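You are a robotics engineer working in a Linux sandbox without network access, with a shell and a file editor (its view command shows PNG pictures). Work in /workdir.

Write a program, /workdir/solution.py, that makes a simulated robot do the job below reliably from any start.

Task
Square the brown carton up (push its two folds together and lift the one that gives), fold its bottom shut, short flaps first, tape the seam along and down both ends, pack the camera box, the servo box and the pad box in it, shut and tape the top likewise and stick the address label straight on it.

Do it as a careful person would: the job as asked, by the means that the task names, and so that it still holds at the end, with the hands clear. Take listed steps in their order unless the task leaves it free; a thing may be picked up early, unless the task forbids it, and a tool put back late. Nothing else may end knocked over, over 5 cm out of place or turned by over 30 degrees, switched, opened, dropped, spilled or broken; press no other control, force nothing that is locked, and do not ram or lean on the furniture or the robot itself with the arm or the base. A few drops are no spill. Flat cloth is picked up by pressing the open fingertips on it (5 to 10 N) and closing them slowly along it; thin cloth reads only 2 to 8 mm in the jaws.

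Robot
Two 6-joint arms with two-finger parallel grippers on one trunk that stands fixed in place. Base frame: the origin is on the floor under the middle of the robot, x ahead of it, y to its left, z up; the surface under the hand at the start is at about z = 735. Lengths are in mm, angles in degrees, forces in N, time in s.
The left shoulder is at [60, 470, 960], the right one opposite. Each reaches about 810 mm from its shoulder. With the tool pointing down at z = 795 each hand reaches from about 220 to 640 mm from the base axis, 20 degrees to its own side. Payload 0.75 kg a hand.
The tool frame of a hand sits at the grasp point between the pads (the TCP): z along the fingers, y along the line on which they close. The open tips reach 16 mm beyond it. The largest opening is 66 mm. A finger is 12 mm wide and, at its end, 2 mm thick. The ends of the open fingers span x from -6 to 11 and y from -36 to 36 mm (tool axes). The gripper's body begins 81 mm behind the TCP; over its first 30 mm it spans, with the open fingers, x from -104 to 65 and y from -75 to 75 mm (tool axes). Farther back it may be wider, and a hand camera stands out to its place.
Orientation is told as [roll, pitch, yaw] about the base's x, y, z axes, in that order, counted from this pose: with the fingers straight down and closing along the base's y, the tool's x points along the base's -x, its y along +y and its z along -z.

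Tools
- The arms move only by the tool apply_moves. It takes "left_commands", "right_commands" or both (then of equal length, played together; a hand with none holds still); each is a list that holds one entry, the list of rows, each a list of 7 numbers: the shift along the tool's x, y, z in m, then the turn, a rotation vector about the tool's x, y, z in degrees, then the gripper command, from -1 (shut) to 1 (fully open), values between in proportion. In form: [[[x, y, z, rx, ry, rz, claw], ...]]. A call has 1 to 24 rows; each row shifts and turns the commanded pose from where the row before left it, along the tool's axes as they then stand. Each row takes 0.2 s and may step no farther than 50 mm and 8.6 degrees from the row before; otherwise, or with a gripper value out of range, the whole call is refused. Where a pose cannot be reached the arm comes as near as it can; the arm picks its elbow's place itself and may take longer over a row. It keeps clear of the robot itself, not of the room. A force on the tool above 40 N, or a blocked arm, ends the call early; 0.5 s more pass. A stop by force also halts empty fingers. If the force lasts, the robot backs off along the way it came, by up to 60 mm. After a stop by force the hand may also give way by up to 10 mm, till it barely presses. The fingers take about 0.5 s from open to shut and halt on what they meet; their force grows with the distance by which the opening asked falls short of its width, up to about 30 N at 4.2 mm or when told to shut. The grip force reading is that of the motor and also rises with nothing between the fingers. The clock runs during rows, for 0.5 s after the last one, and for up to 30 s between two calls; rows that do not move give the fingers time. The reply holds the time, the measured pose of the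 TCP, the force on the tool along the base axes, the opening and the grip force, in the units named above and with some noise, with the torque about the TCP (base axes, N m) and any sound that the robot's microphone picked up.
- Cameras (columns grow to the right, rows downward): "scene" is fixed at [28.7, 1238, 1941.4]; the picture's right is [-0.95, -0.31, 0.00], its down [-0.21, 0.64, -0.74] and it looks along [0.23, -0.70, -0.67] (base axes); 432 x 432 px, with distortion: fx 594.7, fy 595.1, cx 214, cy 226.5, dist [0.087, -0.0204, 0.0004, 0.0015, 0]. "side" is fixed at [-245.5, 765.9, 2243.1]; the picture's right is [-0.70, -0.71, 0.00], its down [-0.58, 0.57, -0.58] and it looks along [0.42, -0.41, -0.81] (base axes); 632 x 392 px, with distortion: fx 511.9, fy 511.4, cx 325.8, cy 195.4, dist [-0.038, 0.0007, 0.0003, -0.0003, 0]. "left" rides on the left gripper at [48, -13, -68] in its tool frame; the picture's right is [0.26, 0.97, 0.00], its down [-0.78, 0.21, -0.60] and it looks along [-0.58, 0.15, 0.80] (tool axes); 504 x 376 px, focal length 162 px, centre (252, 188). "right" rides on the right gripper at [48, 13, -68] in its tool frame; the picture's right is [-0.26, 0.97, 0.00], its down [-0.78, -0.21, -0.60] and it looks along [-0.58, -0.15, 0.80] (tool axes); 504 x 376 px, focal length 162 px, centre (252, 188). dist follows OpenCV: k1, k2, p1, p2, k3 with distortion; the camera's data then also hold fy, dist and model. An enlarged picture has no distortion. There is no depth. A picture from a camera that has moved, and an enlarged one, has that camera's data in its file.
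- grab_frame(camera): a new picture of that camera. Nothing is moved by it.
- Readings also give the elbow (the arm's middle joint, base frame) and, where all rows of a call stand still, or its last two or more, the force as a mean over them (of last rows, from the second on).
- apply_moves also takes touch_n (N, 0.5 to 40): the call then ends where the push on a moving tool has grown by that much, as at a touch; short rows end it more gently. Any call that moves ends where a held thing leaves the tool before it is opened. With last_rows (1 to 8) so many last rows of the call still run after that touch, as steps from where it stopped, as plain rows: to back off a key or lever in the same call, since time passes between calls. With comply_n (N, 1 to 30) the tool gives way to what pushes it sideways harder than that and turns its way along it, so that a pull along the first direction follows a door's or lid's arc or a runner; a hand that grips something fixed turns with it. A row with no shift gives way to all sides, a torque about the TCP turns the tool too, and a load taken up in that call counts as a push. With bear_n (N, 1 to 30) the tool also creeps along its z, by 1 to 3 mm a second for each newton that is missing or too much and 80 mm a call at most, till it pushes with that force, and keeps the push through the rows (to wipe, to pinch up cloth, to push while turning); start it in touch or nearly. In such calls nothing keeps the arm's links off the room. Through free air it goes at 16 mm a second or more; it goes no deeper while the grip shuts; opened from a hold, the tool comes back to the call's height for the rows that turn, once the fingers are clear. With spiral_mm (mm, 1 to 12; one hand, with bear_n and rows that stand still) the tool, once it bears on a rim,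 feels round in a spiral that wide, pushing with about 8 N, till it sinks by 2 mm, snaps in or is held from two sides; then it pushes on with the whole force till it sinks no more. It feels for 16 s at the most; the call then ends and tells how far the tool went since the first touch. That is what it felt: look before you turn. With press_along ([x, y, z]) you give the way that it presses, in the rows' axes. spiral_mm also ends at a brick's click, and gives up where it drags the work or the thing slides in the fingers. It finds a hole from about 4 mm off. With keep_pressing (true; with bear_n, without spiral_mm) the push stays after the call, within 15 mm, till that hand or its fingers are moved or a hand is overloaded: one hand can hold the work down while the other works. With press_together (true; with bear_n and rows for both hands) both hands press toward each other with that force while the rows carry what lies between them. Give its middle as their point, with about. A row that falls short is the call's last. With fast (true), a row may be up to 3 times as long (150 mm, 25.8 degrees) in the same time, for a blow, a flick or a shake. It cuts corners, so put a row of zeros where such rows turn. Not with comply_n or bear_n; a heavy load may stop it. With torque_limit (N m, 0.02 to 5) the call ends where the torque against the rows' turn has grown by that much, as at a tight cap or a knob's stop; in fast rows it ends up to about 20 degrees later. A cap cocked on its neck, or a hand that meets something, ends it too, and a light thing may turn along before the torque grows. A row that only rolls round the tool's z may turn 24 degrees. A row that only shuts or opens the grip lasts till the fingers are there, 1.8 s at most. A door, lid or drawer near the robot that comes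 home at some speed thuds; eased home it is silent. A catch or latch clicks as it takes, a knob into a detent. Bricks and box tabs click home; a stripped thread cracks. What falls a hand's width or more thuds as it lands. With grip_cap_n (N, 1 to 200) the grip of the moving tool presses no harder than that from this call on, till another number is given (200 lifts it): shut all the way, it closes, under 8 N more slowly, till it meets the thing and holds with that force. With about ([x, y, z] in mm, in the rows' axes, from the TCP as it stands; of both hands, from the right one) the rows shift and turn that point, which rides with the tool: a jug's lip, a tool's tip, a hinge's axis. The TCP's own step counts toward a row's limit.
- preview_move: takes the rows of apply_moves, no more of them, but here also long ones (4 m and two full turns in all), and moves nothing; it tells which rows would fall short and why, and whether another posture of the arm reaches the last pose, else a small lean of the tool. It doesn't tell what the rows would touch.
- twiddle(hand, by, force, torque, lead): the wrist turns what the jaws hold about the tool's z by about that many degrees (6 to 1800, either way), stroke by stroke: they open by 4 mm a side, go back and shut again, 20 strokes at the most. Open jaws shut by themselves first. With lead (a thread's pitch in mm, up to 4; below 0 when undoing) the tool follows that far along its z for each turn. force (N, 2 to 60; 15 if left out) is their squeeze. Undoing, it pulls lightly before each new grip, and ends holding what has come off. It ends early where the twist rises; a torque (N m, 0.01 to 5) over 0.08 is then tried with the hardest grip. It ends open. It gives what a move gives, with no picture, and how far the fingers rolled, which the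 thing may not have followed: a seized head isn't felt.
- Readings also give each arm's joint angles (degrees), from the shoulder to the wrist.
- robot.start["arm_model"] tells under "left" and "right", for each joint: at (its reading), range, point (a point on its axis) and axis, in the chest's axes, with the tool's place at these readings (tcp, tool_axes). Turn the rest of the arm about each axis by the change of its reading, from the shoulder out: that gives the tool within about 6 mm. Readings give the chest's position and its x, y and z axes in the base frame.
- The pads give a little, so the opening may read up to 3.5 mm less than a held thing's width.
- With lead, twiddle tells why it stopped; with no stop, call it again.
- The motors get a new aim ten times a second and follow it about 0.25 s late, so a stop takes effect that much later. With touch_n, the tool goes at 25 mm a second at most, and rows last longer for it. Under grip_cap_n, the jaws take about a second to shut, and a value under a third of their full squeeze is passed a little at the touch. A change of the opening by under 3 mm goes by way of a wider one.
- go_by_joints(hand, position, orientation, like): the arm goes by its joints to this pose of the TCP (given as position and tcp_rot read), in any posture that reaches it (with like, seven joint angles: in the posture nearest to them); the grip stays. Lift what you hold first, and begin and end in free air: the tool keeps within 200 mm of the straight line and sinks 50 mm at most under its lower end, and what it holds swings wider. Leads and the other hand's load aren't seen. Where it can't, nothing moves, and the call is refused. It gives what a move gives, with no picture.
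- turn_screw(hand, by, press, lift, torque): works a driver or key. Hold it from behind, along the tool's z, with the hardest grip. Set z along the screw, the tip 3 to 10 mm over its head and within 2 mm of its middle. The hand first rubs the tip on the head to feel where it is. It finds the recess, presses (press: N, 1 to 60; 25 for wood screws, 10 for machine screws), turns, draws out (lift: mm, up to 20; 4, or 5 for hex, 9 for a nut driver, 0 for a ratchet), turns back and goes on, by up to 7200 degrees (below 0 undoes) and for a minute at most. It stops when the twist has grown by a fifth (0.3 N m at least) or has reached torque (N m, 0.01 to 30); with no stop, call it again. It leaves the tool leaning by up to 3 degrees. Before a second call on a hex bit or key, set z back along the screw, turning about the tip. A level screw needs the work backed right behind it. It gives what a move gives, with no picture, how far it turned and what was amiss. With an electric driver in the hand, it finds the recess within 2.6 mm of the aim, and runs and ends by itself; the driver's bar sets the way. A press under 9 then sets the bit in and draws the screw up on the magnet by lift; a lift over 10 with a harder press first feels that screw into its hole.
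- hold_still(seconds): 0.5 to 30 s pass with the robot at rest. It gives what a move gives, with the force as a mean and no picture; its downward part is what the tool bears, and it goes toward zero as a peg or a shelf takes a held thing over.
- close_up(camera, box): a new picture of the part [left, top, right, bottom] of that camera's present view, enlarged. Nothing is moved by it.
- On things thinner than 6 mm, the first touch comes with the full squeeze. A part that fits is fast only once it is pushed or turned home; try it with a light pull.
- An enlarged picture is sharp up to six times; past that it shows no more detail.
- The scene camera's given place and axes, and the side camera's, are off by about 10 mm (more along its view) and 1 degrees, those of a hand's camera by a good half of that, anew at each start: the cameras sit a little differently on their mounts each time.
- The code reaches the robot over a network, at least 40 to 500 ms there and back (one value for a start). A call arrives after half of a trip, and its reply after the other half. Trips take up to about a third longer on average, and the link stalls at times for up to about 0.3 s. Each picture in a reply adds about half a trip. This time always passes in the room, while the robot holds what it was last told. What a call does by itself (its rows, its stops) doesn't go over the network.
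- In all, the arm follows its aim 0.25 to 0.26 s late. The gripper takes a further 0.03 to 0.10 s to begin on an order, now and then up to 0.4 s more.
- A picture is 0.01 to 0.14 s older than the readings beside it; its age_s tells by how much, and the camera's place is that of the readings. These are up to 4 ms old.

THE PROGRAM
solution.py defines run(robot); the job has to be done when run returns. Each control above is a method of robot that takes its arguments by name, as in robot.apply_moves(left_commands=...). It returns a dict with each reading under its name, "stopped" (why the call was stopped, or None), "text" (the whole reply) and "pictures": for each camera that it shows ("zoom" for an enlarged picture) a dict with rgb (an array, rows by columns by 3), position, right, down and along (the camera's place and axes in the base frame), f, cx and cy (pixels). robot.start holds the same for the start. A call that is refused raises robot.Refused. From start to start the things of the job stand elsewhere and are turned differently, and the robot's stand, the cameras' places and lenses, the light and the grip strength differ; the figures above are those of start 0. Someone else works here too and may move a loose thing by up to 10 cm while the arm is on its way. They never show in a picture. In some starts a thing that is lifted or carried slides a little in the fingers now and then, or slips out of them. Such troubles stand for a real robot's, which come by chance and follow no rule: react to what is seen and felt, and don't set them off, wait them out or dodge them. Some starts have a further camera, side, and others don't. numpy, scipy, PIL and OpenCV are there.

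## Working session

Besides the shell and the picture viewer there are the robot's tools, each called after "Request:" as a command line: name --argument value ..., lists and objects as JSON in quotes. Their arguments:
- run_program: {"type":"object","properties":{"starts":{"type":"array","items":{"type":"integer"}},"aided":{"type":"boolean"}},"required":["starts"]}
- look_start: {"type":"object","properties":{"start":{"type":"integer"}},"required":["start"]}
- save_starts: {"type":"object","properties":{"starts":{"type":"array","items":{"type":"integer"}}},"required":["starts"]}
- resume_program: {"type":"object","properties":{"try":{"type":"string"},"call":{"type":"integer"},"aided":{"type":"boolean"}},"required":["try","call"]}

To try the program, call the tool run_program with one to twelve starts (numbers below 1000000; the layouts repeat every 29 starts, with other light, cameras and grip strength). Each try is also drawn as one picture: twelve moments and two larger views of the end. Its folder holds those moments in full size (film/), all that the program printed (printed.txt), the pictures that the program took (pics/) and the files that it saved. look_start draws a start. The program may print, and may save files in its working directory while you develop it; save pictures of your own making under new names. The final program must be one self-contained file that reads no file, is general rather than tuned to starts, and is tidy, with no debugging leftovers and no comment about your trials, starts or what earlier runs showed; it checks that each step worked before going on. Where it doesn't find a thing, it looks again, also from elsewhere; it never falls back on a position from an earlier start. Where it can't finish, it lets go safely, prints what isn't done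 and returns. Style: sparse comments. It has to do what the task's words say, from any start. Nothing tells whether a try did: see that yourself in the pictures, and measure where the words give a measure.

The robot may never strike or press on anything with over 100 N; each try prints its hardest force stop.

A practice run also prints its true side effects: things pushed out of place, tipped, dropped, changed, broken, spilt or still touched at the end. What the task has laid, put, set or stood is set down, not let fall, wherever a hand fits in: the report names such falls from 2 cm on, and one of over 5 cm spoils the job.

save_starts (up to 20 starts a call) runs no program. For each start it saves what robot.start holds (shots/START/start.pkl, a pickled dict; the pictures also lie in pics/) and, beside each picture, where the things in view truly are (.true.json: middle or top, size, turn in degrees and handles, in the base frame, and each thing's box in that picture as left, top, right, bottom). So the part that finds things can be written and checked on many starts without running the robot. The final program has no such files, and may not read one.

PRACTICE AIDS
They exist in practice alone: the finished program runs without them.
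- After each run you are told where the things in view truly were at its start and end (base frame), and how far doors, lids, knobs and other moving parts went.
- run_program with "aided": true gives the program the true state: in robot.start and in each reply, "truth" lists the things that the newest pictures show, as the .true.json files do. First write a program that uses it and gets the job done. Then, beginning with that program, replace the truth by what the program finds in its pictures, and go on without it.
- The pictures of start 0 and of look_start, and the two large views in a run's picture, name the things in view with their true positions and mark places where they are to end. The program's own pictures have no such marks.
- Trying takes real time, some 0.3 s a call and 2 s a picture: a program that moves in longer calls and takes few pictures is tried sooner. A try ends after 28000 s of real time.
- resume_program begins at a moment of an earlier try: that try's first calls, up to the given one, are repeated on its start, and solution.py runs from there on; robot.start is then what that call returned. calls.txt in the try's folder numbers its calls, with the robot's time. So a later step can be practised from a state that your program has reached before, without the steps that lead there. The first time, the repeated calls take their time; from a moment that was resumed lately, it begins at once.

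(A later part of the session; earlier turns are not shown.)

Request:
run_program --starts '[15,9,5,12]' --aided true

```text
start 15: the program ran to its end; ended at 1018 s after 687 calls; force stops 0; side effects: none; picture: runs/105_start15/film.png
truly, at the start (base frame, mm): brown carton middle [442.0, 54.0, 737.0], turned -91.0 degrees; camera box middle [585.0, 235.0, 752.0], turned 91.0 degrees; brown carton inside top [397.0, 55.0, 813.0], turned -91.0 degrees; servo box middle [364.0, 265.0, 755.0], turned 50.0 degrees; pad box middle [496.0, 361.0, 751.0], turned 129.0 degrees; address label middle [392.0, -458.0, 810.0], turned -81.0 degrees; brown carton back bottom flap middle [350.0, -94.0, 746.0], turned to 0.0 degrees (shut 90.0, open 0.0); brown carton right bottom flap middle [353.0, -129.0, 739.0], turned to -0.0 degrees (shut 90.0, open 0.0); brown carton back wall middle [439.0, -96.0, 746.0], turned to 178.0 degrees (shut 90.0, open 0.0); brown carton right wall middle [438.0, -131.0, 739.0], turned to 2.0 degrees (shut 90.0, open 0.0); brown carton front bottom flap middle [353.0, 56.0, 737.0], turned to 0.0 degrees (shut 90.0, open 0.0); brown carton back top flap middle [528.0, -98.0, 746.0], turned to 0.0 degrees (shut 90.0, open 0.0); brown carton left bottom flap middle [358.0, 91.0, 743.0], turned to 0.0 degrees (shut 90.0, open 0.0); brown carton left wall middle [443.0, 89.0, 743.0], turned to 2.0 degrees (shut 90.0, open 0.0); brown carton front top flap middle [531.0, 52.0, 737.0], turned to 0.0 degrees (shut 90.0, open 0.0); brown carton left top flap middle [528.0, 87.0, 743.0], turned to 0.0 degrees (shut 90.0, open 0.0)
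truly, at the end (base frame, mm): brown carton middle [346.0, -77.0, 787.0], turned 145.0 degrees; camera box middle [421.0, -24.0, 759.0], turned 55.0 degrees; brown carton inside top [390.0, -14.0, 743.0], turned 145.0 degrees; servo box middle [345.0, -27.0, 761.0], turned 55.0 degrees; pad box middle [391.0, 37.0, 757.0], turned 56.0 degrees; address label middle [373.0, -37.0, 840.0], turned -125.0 degrees; label feeder middle [424.0, -453.0, 772.0], turned -81.0 degrees; brown carton front top flap middle [368.0, -45.0, 838.0], turned to 90.3 degrees (shut 90.0, open 0.0); brown carton left top flap middle [449.0, -56.0, 834.0], turned to 89.9 degrees (shut 90.0, open 0.0); brown carton right top flap middle [329.0, 30.0, 834.0], turned to 89.9 degrees (shut 90.0, open 0.0); ball of twine middle [485.0, 520.0, 770.0], turned -90.0 degrees; brown carton right wall middle [298.0, 52.0, 787.0], turned to 88.7 degrees (shut 90.0, open 0.0); brown carton back top flap middle [410.0, 19.0, 838.0], turned to 90.2 degrees (shut 90.0, open 0.0); red tape gun middle [560.0, -265.0, 764.0], turned -4.0 degrees; brown carton left wall middle [480.0, -78.0, 787.0], turned to 88.7 degrees (shut 90.0, open 0.0); brown carton back wall middle [432.0, 50.0, 787.0], turned to 91.3 degrees (shut 90.0, open 0.0)
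truly, parts that move: brown carton back bottom flap turns from 90 (shut) to 0 (open) degrees: 0 at the start, -1.6 to 90.3 on the way, 90 at the end; brown carton right bottom flap turns from 90 (shut) to 0 (open) degrees: -0 at the start, -0 to 143.3 on the way, 89.7 at the end; brown carton back wall turns from 90 (shut) to 0 (open) degrees: 178 at the start, 46.4 to 178 on the way, 91.3 at the end; brown carton right wall turns from 90 (shut) to 0 (open) degrees: 2 at the start, 2 to 133.6 on the way, 88.7 at the end; brown carton front bottom flap turns from 90 (shut) to 0 (open) degrees: 0 at the start, 0 to 90.3 on the way, 90 at the end; brown carton back top flap turns from 90 (shut) to 0 (open) degrees: 0 at the start, -83.3 to 90.3 on the way, 90.2 at the end; brown carton left bottom flap turns from 90 (shut) to 0 (open) degrees: 0 at the start, 0 to 142.7 on the way, 89.7 at the end; brown carton left wall turns from 90 (shut) to 0 (open) degrees: 2 at the start, 2 to 133.6 on the way, 88.7 at the end

start 9: the program ran to its end; ended at 1334 s after 961 calls; force stops 0; side effects: none; picture: runs/105_start9/film.png
truly, at the start (base frame, mm): brown carton middle [501.0, 212.0, 737.0], turned -89.0 degrees; camera box middle [471.0, 402.0, 752.0], turned -40.0 degrees; brown carton inside top [457.0, 212.0, 813.0], turned -89.0 degrees; servo box middle [471.0, 516.0, 755.0], turned -68.0 degrees; pad box middle [687.0, 331.0, 751.0], turned 162.0 degrees; address label middle [452.0, -326.0, 810.0], turned -78.0 degrees; brown carton back bottom flap middle [415.0, 61.0, 746.0], turned to 0.0 degrees (shut 90.0, open 0.0); brown carton left bottom flap middle [416.0, 246.0, 743.0], turned to 0.0 degrees (shut 90.0, open 0.0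); brown carton left wall middle [501.0, 248.0, 743.0], turned to 2.0 degrees (shut 90.0, open 0.0); brown carton back wall middle [503.0, 63.0, 746.0], turned to 178.0 degrees (shut 90.0, open 0.0); brown carton front bottom flap middle [412.0, 211.0, 737.0], turned to 0.0 degrees (shut 90.0, open 0.0); brown carton left top flap middle [586.0, 249.0, 743.0], turned to 0.0 degrees (shut 90.0, open 0.0); red tape gun middle [523.0, -133.0, 764.0], turned -10.0 degrees; brown carton front top flap middle [590.0, 214.0, 737.0], turned to 0.0 degrees (shut 90.0, open 0.0); brown carton back top flap middle [592.0, 64.0, 746.0], turned to 0.0 degrees (shut 90.0, open 0.0); ball of twine middle [535.0, 670.0, 770.0], turned -90.0 degrees
truly, at the end (base frame, mm): brown carton middle [358.0, -68.0, 787.0], turned 141.0 degrees; camera box middle [442.0, -24.0, 759.0], turned -130.0 degrees; brown carton inside top [406.0, -8.0, 743.0], turned 141.0 degrees; servo box middle [361.0, -19.0, 761.0], turned -128.0 degrees; pad box middle [409.0, 40.0, 757.0], turned -128.0 degrees; address label middle [386.0, -30.0, 840.0], turned -129.0 degrees; label feeder middle [484.0, -320.0, 772.0], turned -78.0 degrees; brown carton right top flap middle [348.0, 39.0, 834.0], turned to 90.0 degrees (shut 90.0, open 0.0); brown carton front top flap middle [382.0, -38.0, 838.0], turned to 90.3 degrees (shut 90.0, open 0.0); brown carton right wall middle [318.0, 63.0, 787.0], turned to 89.3 degrees (shut 90.0, open 0.0); brown carton left top flap middle [463.0, -54.0, 834.0], turned to 90.0 degrees (shut 90.0, open 0.0); brown carton back top flap middle [429.0, 23.0, 838.0], turned to 90.2 degrees (shut 90.0, open 0.0); brown carton left wall middle [493.0, -77.0, 787.0], turned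 to 89.3 degrees (shut 90.0, open 0.0); brown carton back wall middle [453.0, 53.0, 787.0], turned to 90.7 degrees (shut 90.0, open 0.0); red tape gun middle [546.0, -166.0, 764.0], turned -9.0 degrees; brown carton front bottom flap middle [382.0, -38.0, 737.0], turned to 90.0 degrees (shut 90.0, open 0.0)
truly, parts that move: brown carton back bottom flap turns from 90 (shut) to 0 (open) degrees: 0 at the start, -1.5 to 90.3 on the way, 90 at the end; brown carton left bottom flap turns from 90 (shut) to 0 (open) degrees: 0 at the start, 0 to 142.6 on the way, 89.7 at the end; brown carton left wall turns from 90 (shut) to 0 (open) degrees: 2 at the start, 2 to 135 on the way, 89.3 at the end; brown carton back wall turns from 90 (shut) to 0 (open) degrees: 178 at the start, 45 to 178 on the way, 90.7 at the end; brown carton front bottom flap turns from 90 (shut) to 0 (open) degrees: 0 at the start, 0 to 90.3 on the way, 90 at the end; brown carton left top flap turns from 90 (shut) to 0 (open) degrees: 0 at the start, 0 to 138.9 on the way, 90 at the end; brown carton front top flap turns from 90 (shut) to 0 (open) degrees: 0 at the start, -86.3 to 90.3 on the way, 90.3 at the end; brown carton back top flap turns from 90 (shut) to 0 (open) degrees: 0 at the start, -85.5 to 90.3 on the way, 90.2 at the end

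start 5: the program ran to its end; ended at 1098 s after 719 calls; force stops 0; side effects: none; picture: runs/105_start5/film.png
truly, at the start (base frame, mm): brown carton middle [352.0, 107.0, 737.0], turned -62.0 degrees; camera box middle [372.0, 333.0, 752.0], turned 22.0 degrees; brown carton inside top [312.0, 86.0, 813.0], turned -62.0 degrees; servo box middle [490.0, 302.0, 755.0], turned -31.0 degrees; pad box middle [570.0, 131.0, 751.0], turned 144.0 degrees; address label middle [333.0, -451.0, 810.0], turned -81.0 degrees; brown carton back bottom flap middle [343.0, -67.0, 746.0], turned to 0.0 degrees (shut 90.0, open 0.0); brown carton right bottom flap middle [363.0, -97.0, 739.0], turned to -0.0 degrees (shut 90.0, open 0.0); brown carton back wall middle [422.0, -26.0, 746.0], turned to 178.0 degrees (shut 90.0, open 0.0); brown carton right wall middle [438.0, -57.0, 739.0], turned to 2.0 degrees (shut 90.0, open 0.0); brown carton left top flap middle [411.0, 177.0, 743.0], turned to 0.0 degrees (shut 90.0, open 0.0); brown carton left wall middle [336.0, 138.0, 743.0], turned to 2.0 degrees (shut 90.0, open 0.0); brown carton front top flap middle [431.0, 148.0, 737.0], turned to 0.0 degrees (shut 90.0, open 0.0); brown carton front bottom flap middle [273.0, 65.0, 737.0], turned to 0.0 degrees (shut 90.0, open 0.0); brown carton back top flap middle [500.0, 15.0, 746.0], turned to 0.0 degrees (shut 90.0, open 0.0); brown carton right top flap middle [513.0, -18.0, 739.0], turned to -0.0 degrees (shut 90.0, open 0.0)
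truly, at the end (base frame, mm): brown carton middle [340.0, -75.0, 787.0], turned 144.0 degrees; camera box middle [414.0, -22.0, 758.0], turned 55.0 degrees; brown carton inside top [385.0, -13.0, 743.0], turned 144.0 degrees; servo box middle [338.0, -24.0, 762.0], turned -126.0 degrees; pad box middle [385.0, 39.0, 757.0], turned -125.0 degrees; address label middle [365.0, -32.0, 840.0], turned -125.0 degrees; label feeder middle [365.0, -446.0, 772.0], turned -81.0 degrees; red tape gun middle [472.0, -254.0, 764.0], turned 7.0 degrees; brown carton front top flap middle [362.0, -44.0, 838.0], turned to 90.2 degrees (shut 90.0, open 0.0); ball of twine middle [435.0, 520.0, 770.0], turned -90.0 degrees; brown carton right top flap middle [324.0, 31.0, 834.0], turned to 89.9 degrees (shut 90.0, open 0.0); brown carton left top flap middle [443.0, -55.0, 834.0], turned to 89.9 degrees (shut 90.0, open 0.0); brown carton back top flap middle [406.0, 20.0, 838.0], turned to 90.2 degrees (shut 90.0, open 0.0); brown carton right wall middle [293.0, 53.0, 787.0], turned to 89.2 degrees (shut 90.0, open 0.0); brown carton back wall middle [428.0, 51.0, 787.0], turned to 90.8 degrees (shut 90.0, open 0.0); brown carton left wall middle [475.0, -77.0, 787.0], turned to 89.2 degrees (shut 90.0, open 0.0)
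truly, parts that move: brown carton back bottom flap turns from 90 (shut) to 0 (open) degrees: 0 at the start, -0.9 to 90.3 on the way, 90 at the end; brown carton right bottom flap turns from 90 (shut) to 0 (open) degrees: -0 at the start, -0 to 143.2 on the way, 89.7 at the end; brown carton back wall turns from 90 (shut) to 0 (open) degrees: 178 at the start, 45 to 178 on the way, 90.8 at the end; brown carton right wall turns from 90 (shut) to 0 (open) degrees: 2 at the start, 2 to 135 on the way, 89.2 at the end; brown carton left top flap turns from 90 (shut) to 0 (open) degrees: 0 at the start, 0 to 144.3 on the way, 89.9 at the end; brown carton left wall turns from 90 (shut) to 0 (open) degrees: 2 at the start, 2 to 135 on the way, 89.2 at the end; brown carton front top flap turns from 90 (shut) to 0 (open) degrees: 0 at the start, -85.8 to 90.3 on the way, 90.2 at the end; brown carton front bottom flap turns from 90 (shut) to 0 (open) degrees: 0 at the start, 0 to 90.3 on the way, 90 at the end

start 12: the program ran to its end; ended at 1027 s after 704 calls; force stops 0; side effects: none; picture: runs/105_start12/film.png
truly, at the start (base frame, mm): brown carton middle [326.0, 100.0, 737.0], turned -69.0 degrees; camera box middle [515.0, 306.0, 752.0], turned -172.0 degrees; brown carton inside top [284.0, 85.0, 813.0], turned -69.0 degrees; servo box middle [312.0, 285.0, 755.0], turned 100.0 degrees; pad box middle [298.0, 437.0, 751.0], turned -41.0 degrees; address label middle [453.0, -420.0, 810.0], turned -101.0 degrees; brown carton back bottom flap middle [297.0, -71.0, 746.0], turned to 0.0 degrees (shut 90.0, open 0.0); brown carton right bottom flap middle [313.0, -103.0, 739.0], turned to -0.0 degrees (shut 90.0, open 0.0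); brown carton back wall middle [379.0, -39.0, 746.0], turned to 178.0 degrees (shut 90.0, open 0.0); brown carton right wall middle [392.0, -72.0, 739.0], turned to 2.0 degrees (shut 90.0, open 0.0); brown carton front bottom flap middle [243.0, 69.0, 737.0], turned to 0.0 degrees (shut 90.0, open 0.0); brown carton left bottom flap middle [234.0, 103.0, 743.0], turned to 0.0 degrees (shut 90.0, open 0.0); ball of twine middle [385.0, 570.0, 770.0], turned -90.0 degrees; brown carton back top flap middle [462.0, -8.0, 746.0], turned to 0.0 degrees (shut 90.0, open 0.0); brown carton left wall middle [313.0, 133.0, 743.0], turned to 2.0 degrees (shut 90.0, open 0.0); brown carton left top flap middle [392.0, 164.0, 743.0], turned to 0.0 degrees (shut 90.0, open 0.0)
truly, at the end (base frame, mm): brown carton middle [333.0, -65.0, 787.0], turned 141.0 degrees; camera box middle [417.0, -19.0, 759.0], turned -130.0 degrees; servo box middle [335.0, -16.0, 761.0], turned 51.0 degrees; pad box middle [387.0, 44.0, 757.0], turned -128.0 degrees; address label middle [362.0, -22.0, 840.0], turned -129.0 degrees; label feeder middle [485.0, -426.0, 772.0], turned -101.0 degrees; red tape gun middle [465.0, -241.0, 764.0], turned 9.0 degrees; brown carton right top flap middle [323.0, 42.0, 834.0], turned to 89.9 degrees (shut 90.0, open 0.0); brown carton front top flap middle [357.0, -35.0, 838.0], turned to 90.2 degrees (shut 90.0, open 0.0); brown carton left top flap middle [438.0, -51.0, 834.0], turned to 89.9 degrees (shut 90.0, open 0.0); brown carton right wall middle [293.0, 66.0, 787.0], turned to 89.4 degrees (shut 90.0, open 0.0); brown carton back top flap middle [404.0, 26.0, 838.0], turned to 90.2 degrees (shut 90.0, open 0.0); ball of twine middle [385.0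, 570.0, 770.0], turned -90.0 degrees; brown carton left wall middle [468.0, -75.0, 787.0], turned to 89.4 degrees (shut 90.0, open 0.0); brown carton back wall middle [428.0, 56.0, 787.0], turned to 90.6 degrees (shut 90.0, open 0.0); brown carton front bottom flap middle [357.0, -35.0, 737.0], turned to 90.0 degrees (shut 90.0, open 0.0)
truly, parts that move: brown carton back bottom flap turns from 90 (shut) to 0 (open) degrees: 0 at the start, -2.1 to 90.3 on the way, 90 at the end; brown carton right bottom flap turns from 90 (shut) to 0 (open) degrees: -0 at the start, -0 to 143.3 on the way, 89.7 at the end; brown carton back wall turns from 90 (shut) to 0 (open) degrees: 178 at the start, 45 to 178 on the way, 90.6 at the end; brown carton right wall turns from 90 (shut) to 0 (open) degrees: 2 at the start, 2 to 135 on the way, 89.4 at the end; brown carton front bottom flap turns from 90 (shut) to 0 (open) degrees: 0 at the start, -1.4 to 90.3 on the way, 90 at the end; brown carton left bottom flap turns from 90 (shut) to 0 (open) degrees: 0 at the start, 0 to 142.8 on the way, 89.7 at the end; brown carton back top flap turns from 90 (shut) to 0 (open) degrees: 0 at the start, -83.4 to 90.3 on the way, 90.2 at the end; brown carton left wall turns from 90 (shut) to 0 (open) degrees: 2 at the start, 2 to 135 on the way, 89.4 at the end
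```

```bash
cd /workdir && W=200 dev/L 105 | grep -E "^##|TROUBLE|STOP|REACH|FAILED|CRASH|END|label_on|REFUSED|is_taped"; for s in 15 9 5 12; do echo $s; W=200 dev/L 105_start$s 3 7 | grep -E "=====|lying|locate"; W=200 dev/L 105_start$s 15 16 | grep -E "=====|lying|locate"; done
```

```text
## 105_start12/log.txt
   REFUSED go_by_joints it found no way there; nothing moved
   REFUSED go_by_joints it found no way there; nothing moved
   is_taped True [[56, -90, 100, 107], [89, 104, 102, 106], [98, 108, 107, 108], [118, 0, 0, 0], [0, 68, 14, 0]]
   is_taped True [[62, -90, 97, 109], [99, 105, 102, 106], [103, 106, 103, 106], [104, 0, 0, 0], [0, 68, 35, 0]]
   label_on None TRUE [453.0, -420.0, 810.0] -101.0 tilt 0
   label_on [ -0.6 -28.8   0.2] TRUE [363.0, -22.0, 840.0] -129.0 tilt 0
   label_on [ -0.5 -28.9   0.2] TRUE [362.0, -22.0, 840.0] -129.0 tilt 0
===== END call 702, 1026s
## 105_start15/log.txt
   is_taped True [[58, 96, 110, -98], [84, 99, 107, 67], [88, 102, 108, 109], [119, 0, 115, 0], [0, 58, 0, 58]]
   is_taped True [[57, 98, 110, 110], [84, 100, 109, 114], [97, 100, 107, 110], [124, 0, 119, 0], [0, 50, 0, 50]]
   label_on None TRUE [392.0, -458.0, 810.0] -81.0 tilt 0
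   label_on [  1.9 -30.9   0.3] TRUE [372.0, -35.0, 841.0] -125.0 tilt 0
   label_on [  0.3 -29.5   0.4] TRUE [373.0, -37.0, 840.0] -125.0 tilt 0
===== END call 687, 1016s
## 105_start5/log.txt
   REFUSED go_by_joints it found no way there; nothing moved
   REFUSED go_by_joints it found no way there; nothing moved
   is_taped True [[103, -88, 111, 110], [105, 94, 111, 110], [106, 94, 110, 108], [119, 0, 117, 0], [0, 34, 0, -7]]
   is_taped True [[106, -87, 112, 112], [109, 96, 111, 114], [109, 93, 107, 108], [116, 0, 112, 0], [0, 38, 0, 1]]
   label_on None TRUE [333.0, -451.0, 810.0] -81.0 tilt 0
   label_on [ -2.9 -28.4   0.7] TRUE [365.0, -31.0, 840.0] -125.0 tilt 0
   label_on [ -3.  -28.5   0.6] TRUE [365.0, -32.0, 840.0] -125.0 tilt 0
===== END call 717, 1096s
## 105_start9/log.txt
   REFUSED go_by_joints it found no way there; nothing moved
   is_taped True [[15, 96, 106, 107], [88, 94, 108, 107], [92, 94, 108, 108], [117, 0, 0, 0], [0, 42, 0, 0]]
   TROUBLE the gun does not stay firm in the fingers ['tape:1874', 'take_gun:1788']
   is_taped True [[37, 101, 0, 108], [98, 100, -86, 107], [102, 98, 109, 106], [119, 0, 122, 0], [0, 38, 0, 0]]
   label_on None TRUE [452.0, -326.0, 810.0] -78.0 tilt 0
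   label_on [ -0.4 -31.7  -0.2] TRUE [387.0, -29.0, 840.0] -129.0 tilt 0
   label_on [ -0.3 -31.8  -0.3] TRUE [386.0, -30.0, 840.0] -129.0 tilt 0
===== END call 960, 1333s
15
===== 3 square the carton, call 129, 145s, cpu 11
   lying (429 145 -80.4) 30.4 TRUE [431.0, 144.0, 737.0] -80.0 tilt 0 lW=30
   lying (428 153 -80.0) 88.6 TRUE [430.0, 151.0, 737.0] -80.0 tilt 0 lW=89
===== 4 stand it bottom up, call 182, 233s, cpu 13
   lying (428 153 -80.0) 88.5 TRUE [430.0, 151.0, 737.0] -80.0 tilt 0 lW=89
   locate (381 4 -89.1) [ 0.  -2.4 -0.1 -0.3] TRUE (384 4 -89) z861 lW=88
===== 5 fold the short bottom flaps, call 207, 263s, cpu 14
   locate (381 3 -88.3) [-0.6 86.6 -0.4 88.9] TRUE (383 2 -88) z861 lB=86 lW=88 rB=86
===== 6 move it beside the gun, call 233, 315s, cpu 15
   locate (383 -20 -36.9) [-0.7 80.1 -1.5 84.6] TRUE (386 -22 -37) z861 lB=85 lW=87 rB=86
===== 7 fold the long bottom flaps, call 250, 335s, cpu 15
   locate (387 -17 -39.3) [50.2 88.1 51.6 88.3] TRUE (390 -19 -39) z861 bB=50 fB=50 lB=88 lW=88 rB=88
===== 15 fold the short top flaps, call 476, 662s, cpu 23
   locate (381 -16 -36.1) [-50.5  85.5 -46.1  83.9] TRUE (382 -17 -36) z787 bB=90 bT=-47 fB=90 fT=-49 lB=90 lT=87 lW=88 rT=86
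===== 16 fold the long top flaps, call 504, 719s, cpu 24
   locate (386 -10 -35.5) [49.2 88.5 50.2 88.4] TRUE (388 -11 -35) z787 bT=50 fT=49 lT=88 lW=89 rB=90 rT=88
9
===== 3 square the carton, call 139, 156s, cpu 11
   lying (433 181 -79.7) 32.1 TRUE [424.0, 182.0, 737.0] -79.0 tilt 0 lW=32
   lying (433 186 -79.1) 91.8 TRUE [425.0, 186.0, 737.0] -78.0 tilt 0 lW=92
===== 4 stand it bottom up, call 192, 244s, cpu 14
   lying (433 185 -79.0) 91.8 TRUE [425.0, 186.0, 737.0] -78.0 tilt 0 lW=92
   locate (429 14 -89.2) [ 0.  -2.4 -1.4 -0.3] TRUE (423 14 -89) z861 lW=89
===== 5 fold the short bottom flaps, call 217, 273s, cpu 14
   locate (429 17 -87.6) [ 0.3 83.9 -1.4 86. ] TRUE (422 16 -87) z861 lB=86 lW=88 rB=87
===== 6 move it beside the gun, call 243, 324s, cpu 15
   locate (399 -14 -37.4) [-2.  81.6 -1.1 83.9] TRUE (392 -14 -37) z861 lB=86 lW=87 rB=86
===== 7 fold the long bottom flaps, call 260, 343s, cpu 16
   locate (404 -10 -39.4) [50.1 89.3 61.3 88. ] TRUE (398 -11 -39) z861 bB=52 fB=50 lB=88 lW=88 rB=88
===== 15 fold the short top flaps, call 524, 701s, cpu 24
   locate (402 -15 -37.1) [-49.2  -0.2 -44.1  -0.6] TRUE (396 -13 -37) z787 bB=90 bT=-46 fB=90 fT=-49 lB=90 lW=88 rB=90
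   locate (404 -17 -40.3) [-47.9  85.  -44.4  86.2] TRUE (397 -16 -40) z787 bB=90 bT=-46 fB=90 fT=-49 lB=90 lT=84 lW=88 rT=86
===== 16 fold the long top flaps, call 569, 771s, cpu 26
   locate (412 -8 -39.2) [50.3 87.9 51.6 87.8] TRUE (406 -7 -38) z787 bB=90 bT=51 fB=90 fT=50 lT=88 lW=89 rB=90 rT=88
5
===== 3 square the carton, call 156, 180s, cpu 12
   lying (375 134 -88.3) 37.6 TRUE [377.0, 132.0, 737.0] -88.0 tilt 0 lW=38
   lying (375 134 -87.9) 91.4 TRUE [377.0, 131.0, 737.0] -88.0 tilt 0 lW=92
===== 4 stand it bottom up, call 209, 272s, cpu 15
   lying (375 134 -87.9) 91.4 TRUE [377.0, 131.0, 737.0] -88.0 tilt 0 lW=92
   locate (381 4 -90.5) [ 1.1 -0.6 -1.9 -1.1] TRUE (384 2 -90) z861 lW=90
===== 5 fold the short bottom flaps, call 233, 302s, cpu 16
   locate (382 3 -89.2) [-0.1 84.6 -0.4 86.2] TRUE (384 0 -89) z861 lB=86 lW=88 rB=86
===== 6 move it beside the gun, call 259, 357s, cpu 17
   locate (380 -21 -36.9) [ 0.3 83.3 -1.2 86.2] TRUE (383 -25 -37) z861 lB=86 lW=87 rB=86
===== 7 fold the long bottom flaps, call 276, 380s, cpu 17
   locate (385 -16 -38.8) [48.8 86.7 51.6 88. ] TRUE (387 -19 -39) z861 bB=51 fB=48 lB=88 lW=89 rB=88
===== 15 fold the short top flaps, call 507, 732s, cpu 25
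   locate (374 -12 -36.8) [-48.   82.6 -46.3  83.9] TRUE (378 -16 -37) z787 bB=90 bT=-48 fB=90 fT=-49 lB=90 lT=87 lW=89 rT=85
===== 16 fold the long top flaps, call 535, 790s, cpu 26
   locate (380 -10 -35.9) [48.8 87.5 50.  87.4] TRUE (383 -13 -36) z787 bT=50 fT=49 lT=88 lW=89 rB=90 rT=88
12
===== 3 square the carton, call 124, 133s, cpu 10
   lying (372 141 -90.3) 32.5 TRUE [364.0, 144.0, 737.0] -89.0 tilt 0 lW=32
   lying (373 144 -90.4) 91.5 TRUE [364.0, 146.0, 737.0] -89.0 tilt 0 lW=92
===== 4 stand it bottom up, call 177, 222s, cpu 13
   lying (373 144 -90.4) 91.5 TRUE [364.0, 146.0, 737.0] -89.0 tilt 0 lW=92
   locate (382 5 -89.7) [ 0.1 -0.9  0.1  1. ] TRUE (376 7 -89) z861 lW=87
===== 5 fold the short bottom flaps, call 202, 252s, cpu 14
   locate (382 5 -88.8) [-2.2 87.2 -1.3 88.6] TRUE (376 7 -88) z861 lB=86 lW=88 rB=86
===== 6 move it beside the gun, call 228, 304s, cpu 15
   locate (381 -20 -36.9) [-3.4 85.1  0.8 88.6] TRUE (377 -19 -36) z861 lB=86 lW=88 rB=86
===== 7 fold the long bottom flaps, call 245, 325s, cpu 15
   locate (388 -15 -39.3) [48.8 87.7 60.8 88. ] TRUE (382 -14 -38) z861 bB=50 fB=49 lB=88 lW=89 rB=88
===== 15 fold the short top flaps, call 508, 701s, cpu 24
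   locate (379 -16 -39.2) [-48.   85.  -44.1  87.5] TRUE (373 -14 -38) z787 bB=90 bT=-47 fB=90 fT=-48 lB=90 lT=84 lW=89 rT=86
===== 16 fold the long top flaps, call 536, 758s, cpu 25
   locate (387 -6 -39.9) [51.6 87.7 52.  88.2] TRUE (382 -5 -39) z787 bT=51 fT=49 lT=87 lW=89 rB=90 rT=88
```

View /workdir/runs/105_start5/film.png

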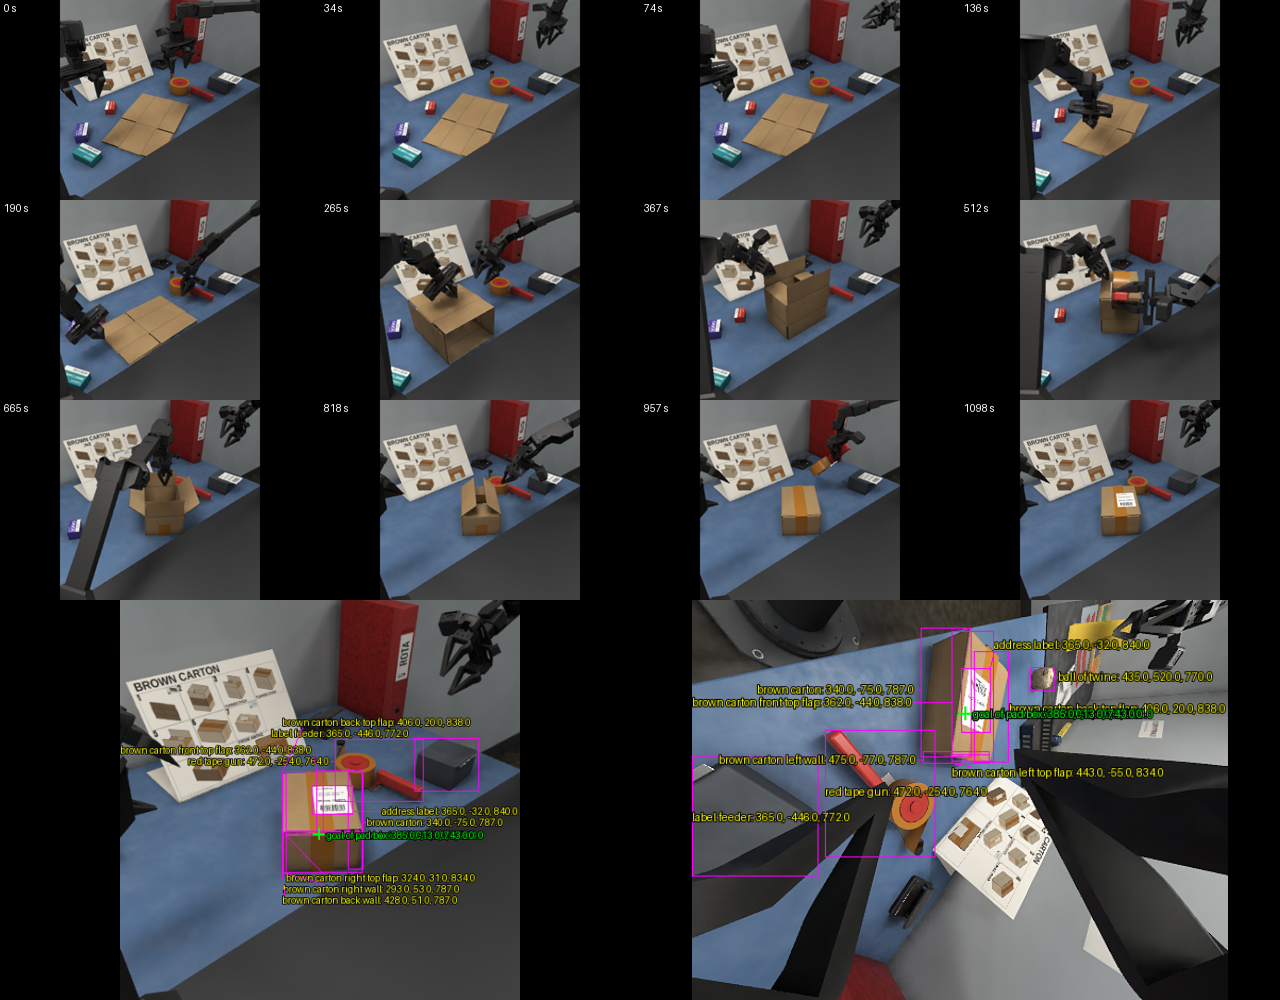

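```bash
cd /workdir && W=190 dev/L 105_start9 15 15 a | grep -v "^     fit" | head -70; sed -n 400,462p dev/src/f_job.py
```

```text
## 105_start9/log.txt
===== 15 fold the short top flaps, call 524, 701s, cpu 24
  . 525 702s a  l [ 330  320 1040] e[0.1 0.1 0.7] r0.7 F[3 0 0] o44.0   
  . 526 704s g  l [439 162 925] e[-0.  -0.3  0.8] r0.4 F[-3  2  1] o44.0   
   come_to (392 -10 -34.8) [392.1  -9.5 -34.6] [0.69, 0.48, 0.35, 0.73]
  . 531 706s a  l [410 121 876] e[-1.7 -0.4  0.9] r0.4 F[ 1 -1  2] o44.0   
  . 532 708s a  l [410 121 876] e[-2.  -0.3 -0.7] r0.2 F[2 0 3] o2.4   
  . 533 710s a  l [424 114 878] e[-1.   0.8 -2. ] r0.1 F[-3  2  0] o2.4   
  . 534 712s a  l [424 114 878] e[ 0.3  0.1 -0.9] r0.3 F[-2  3  1] o40.5   
  . 535 713s a  l [454 153 925] e[ 0.8 -0.6  1.6] r0.4 F[ 0  0 -2] o40.5   
  . 536 714s g  l [ 330  320 1040] e[-0.2 -0.2  0.7] r0.2 F[4 0 0] o40.5   
  . 537 716s a  l [ 330  320 1040] e[-1.6  0.6  0.5] r0.5 F[ 3 -1  0] o66.0   
   locate (402 -15 -37.1) [-49.2  -0.2 -44.1  -0.6] TRUE (396 -13 -37) z787 bB=90 bT=-46 fB=90 fT=-49 lB=90 lW=88 rB=90
  . 542 718s a  l [ 330  320 1040] e[-1.8  0.7  0.5] r0.5 F[ 3 -1  0] o0.0   
  . 543 720s g  l [322 232 967] e[0.5 0.3 0.3] r0.2 F[-2  2  0] o0.0   
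  . 544 722s g  l [271  77 944] e[0.2 0.2 0. ] r0.0 F[-2  4  0] o0.0   
  . 545 723s a  r [ 330 -320 1040] e[-3.4 -0.1  3.3] r0.6 F[0 0 0] o0.2   
  . 546 726s g  r [ 524 -119  944] e[-0.1  0.5 -1.1] r0.3 F[-7 -4 -2] o0.2   
   come_to (402 -15 -37.1) [401.8 -13.9 -37.1] [0.27, 0.71, 0.24, 0.69]
  . 551 729s a  l [300  55 841] e[-0.   0.9 -0.3] r0.2 F[-2  4  0] o0.0 r [ 515 -111  904] e[-0.7 -0.8 -5.8] r0.8 F[-1 -1  2] o0.2   
  . 552 732s a  r [464 -69 850] e[ 12.9 -10.9  12.6] r1.9 F[ 5 -4 13] o0.2   
  . 553 734s a  l [281  70 909] e[-1.1 -0.8  0.6] r0.2 F[ 0  0 -3] o0.0 r [ 515 -111  919] e[ 0.5 -1.2  3.5] r0.3 F[5 2 0] o0.2   
  . 554 736s a  l [281  70 904] e[-1.6 -1.  -0.1] r0.3 F[0 0 2] o0.0 r [497 -95 841] e[0.4 0.3 5. ] r0.6 F[ 0 -1  0] o0.2   
  . 555 739s a  l [333  30 850] e[ 1.4 -4.2 10.1] r1.6 F[ 1 -4  8] o0.0   
  . 556 741s a  l [281  70 919] e[ 1.4 -1.6  1.6] r0.2 F[ 2 -5 -1] o0.0 r [ 515 -111  909] e[ 0.7 -1.1  3.3] r0.1 F[ 1  0 -1] o0.2   
  . 557 744s a  l [333  30 850] e[ 3.7 -2.3  8.5] r1.3 F[ 3 -3  7] o0.0 r [464 -69 850] e[-4.6  4.   3.1] r0.8 F[-1  1  6] o0.2   
  . 558 746s a  l [317  43 808] e[11.9 -7.8 16.3] r3.0 F[ 9 -9 17] o0.0 r [481 -81 808] e[-8.2 12.5 10.2] r1.6 F[-14  -3  10] o0.2   
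  . 560 762s a  l [323  38 945] e[-0.1  0.7  0.7] r0.3 F[ 1  1 -2] o0.0 r [474 -78 945] e[-0.2  0.5  2.9] r0.2 F[ 0  0 -3] o0.2   
  . 561 763s g  l [356 213 987] e[0.1 0.6 0.8] r0.3 F[ 5 -2  0] o0.0   
  . 562 765s g  l [ 330  320 1040] e[-0.8  0.1  0.7] r0.1 F[3 0 1] o0.0   
  . 563 766s a  l [ 330  320 1040] e[-2.   0.4  1.2] r0.3 F[2 1 0] o65.9   
  . 564 769s g  r [ 330 -320 1040] e[ 0.5 -0.   0.9] r0.3 F[ 4 -1  0] o0.2   
  . 565 771s a  r [ 330 -320 1040] e[ 0.  -0.5  0.7] r0.7 F[3 0 0] o66.1   
   locate (404 -17 -40.3) [-47.9  85.  -44.4  86.2] TRUE (397 -16 -40) z787 bB=90 bT=-46 fB=90 fT=-49 lB=90 lT=84 lW=88 rT=86
        self.locate()

    def fold_short_flaps(self):
        """Bends each in while the other hand backs the carton, then both well past level, so that they stay down."""
        if self.carton.z == RIM_UPRIGHT:
            self.go_to_station(20, 7)
        rim, before = self.carton, self.flaps

        def both(*at):
            return [tucking(rim, hand, *at) for hand in SIDE]

        deep = [both(*at) for at in ((33, 0), (24, -22), (18, -34), (12, -42))]
        self.come_to_carton(*zip(both(-42, 95, 22), both(-25, -8, 22), both(10, 50, 22), *deep))
        for hand in RIGHT, LEFT:
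            backing = [tucking(rim, OTHER[hand], *at, 22) for at in ((-30, 60), (-25, -8), (-6, -8))]
            self.go([tucking(rim, hand, -30, 55, 22), backing[0]], *backing[1:], speed=80)
            self.go(*[tucking(rim, hand, *at) for at in ((10, 50, 22), (32, 25), (33, 0))], speed=50)
            self.go([tucking(rim, hand, 15, 70, 22), backing[1]], [tucking(rim, hand, -30, 70, 22), backing[0]], speed=100)
        self.go(both(0, 70), both(33, 50), deep[0], speed=80)
        self.go(*deep[1:], speed=40)
        self.wait(HOLD)
        self.go(both(30, -5), both(20, 95), speed=100)
        self.rest()
        self.locate((before[0], 86, before[2], 86), (before[0], 15, before[2], 86), (before[0], 86, before[2], 15), before)
        if min(self.flaps[1::2]) < 55:
            raise Trouble('a short flap still stands')

    def go_to_station(self, mm=10, degrees=4):
        """Slides and turns the carton by a long flap."""
        goal = self.station._replace(z=self.carton.z)
        for _ in range(3):
            rim, flap = self.carton, self.flaps[2]
            if flap > 25 or rim.near(goal, mm, degrees) and rim.x > min(goal.x - 6, self.bench.edge + 62):
                return
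            way = [pinching(rim.toward(goal, t), flap, 2, 0) for t in np.linspace(0, 1, 8)]
            self.come_to_carton([pinching(rim, flap, 70, 44), *way])
            self.go(pinching(rim, flap, 0, 44), speed=80)
            self.jaws(LEFT, 0)
            self.go(*way, speed=80)
            self.jaws(LEFT, 40)
            self.go(pinching(goal, flap, 70, 40))
            self.carton = goal
            self.rest(LEFT)
            self.locate()
        if not self.carton.near(goal, 25, 8):
            raise Trouble('the carton cannot be moved into place')

    def fold_long_flaps(self):
        self.go_to_station(20, 7)
        rim, before = self.carton, self.flaps
        start = min(*before[::2], 0) - 25
        above = [pose.moved(60 * EZ) for pose in folding(rim, start, 92)]
        self.come_to_carton(*zip(above, folding(rim, start, 65), folding(rim, 94)))
        self.go(folding(rim, start, 90), folding(rim, start + 5, 65), speed=80)
        self.go(*[folding(rim, angle) for angle in np.linspace(start + 15, 94, 12)], speed=60)
        self.wait(5)
        self.go(folding(rim, 60), folding(rim, 0, 80), speed=100)
        self.rest()
        self.locate(SPRUNG, (0, 86, 0, 86), before)
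        if min(self.flaps[::2]) < 30:
            raise Trouble('a long flap does not stay folded')

    def flip(self):
```

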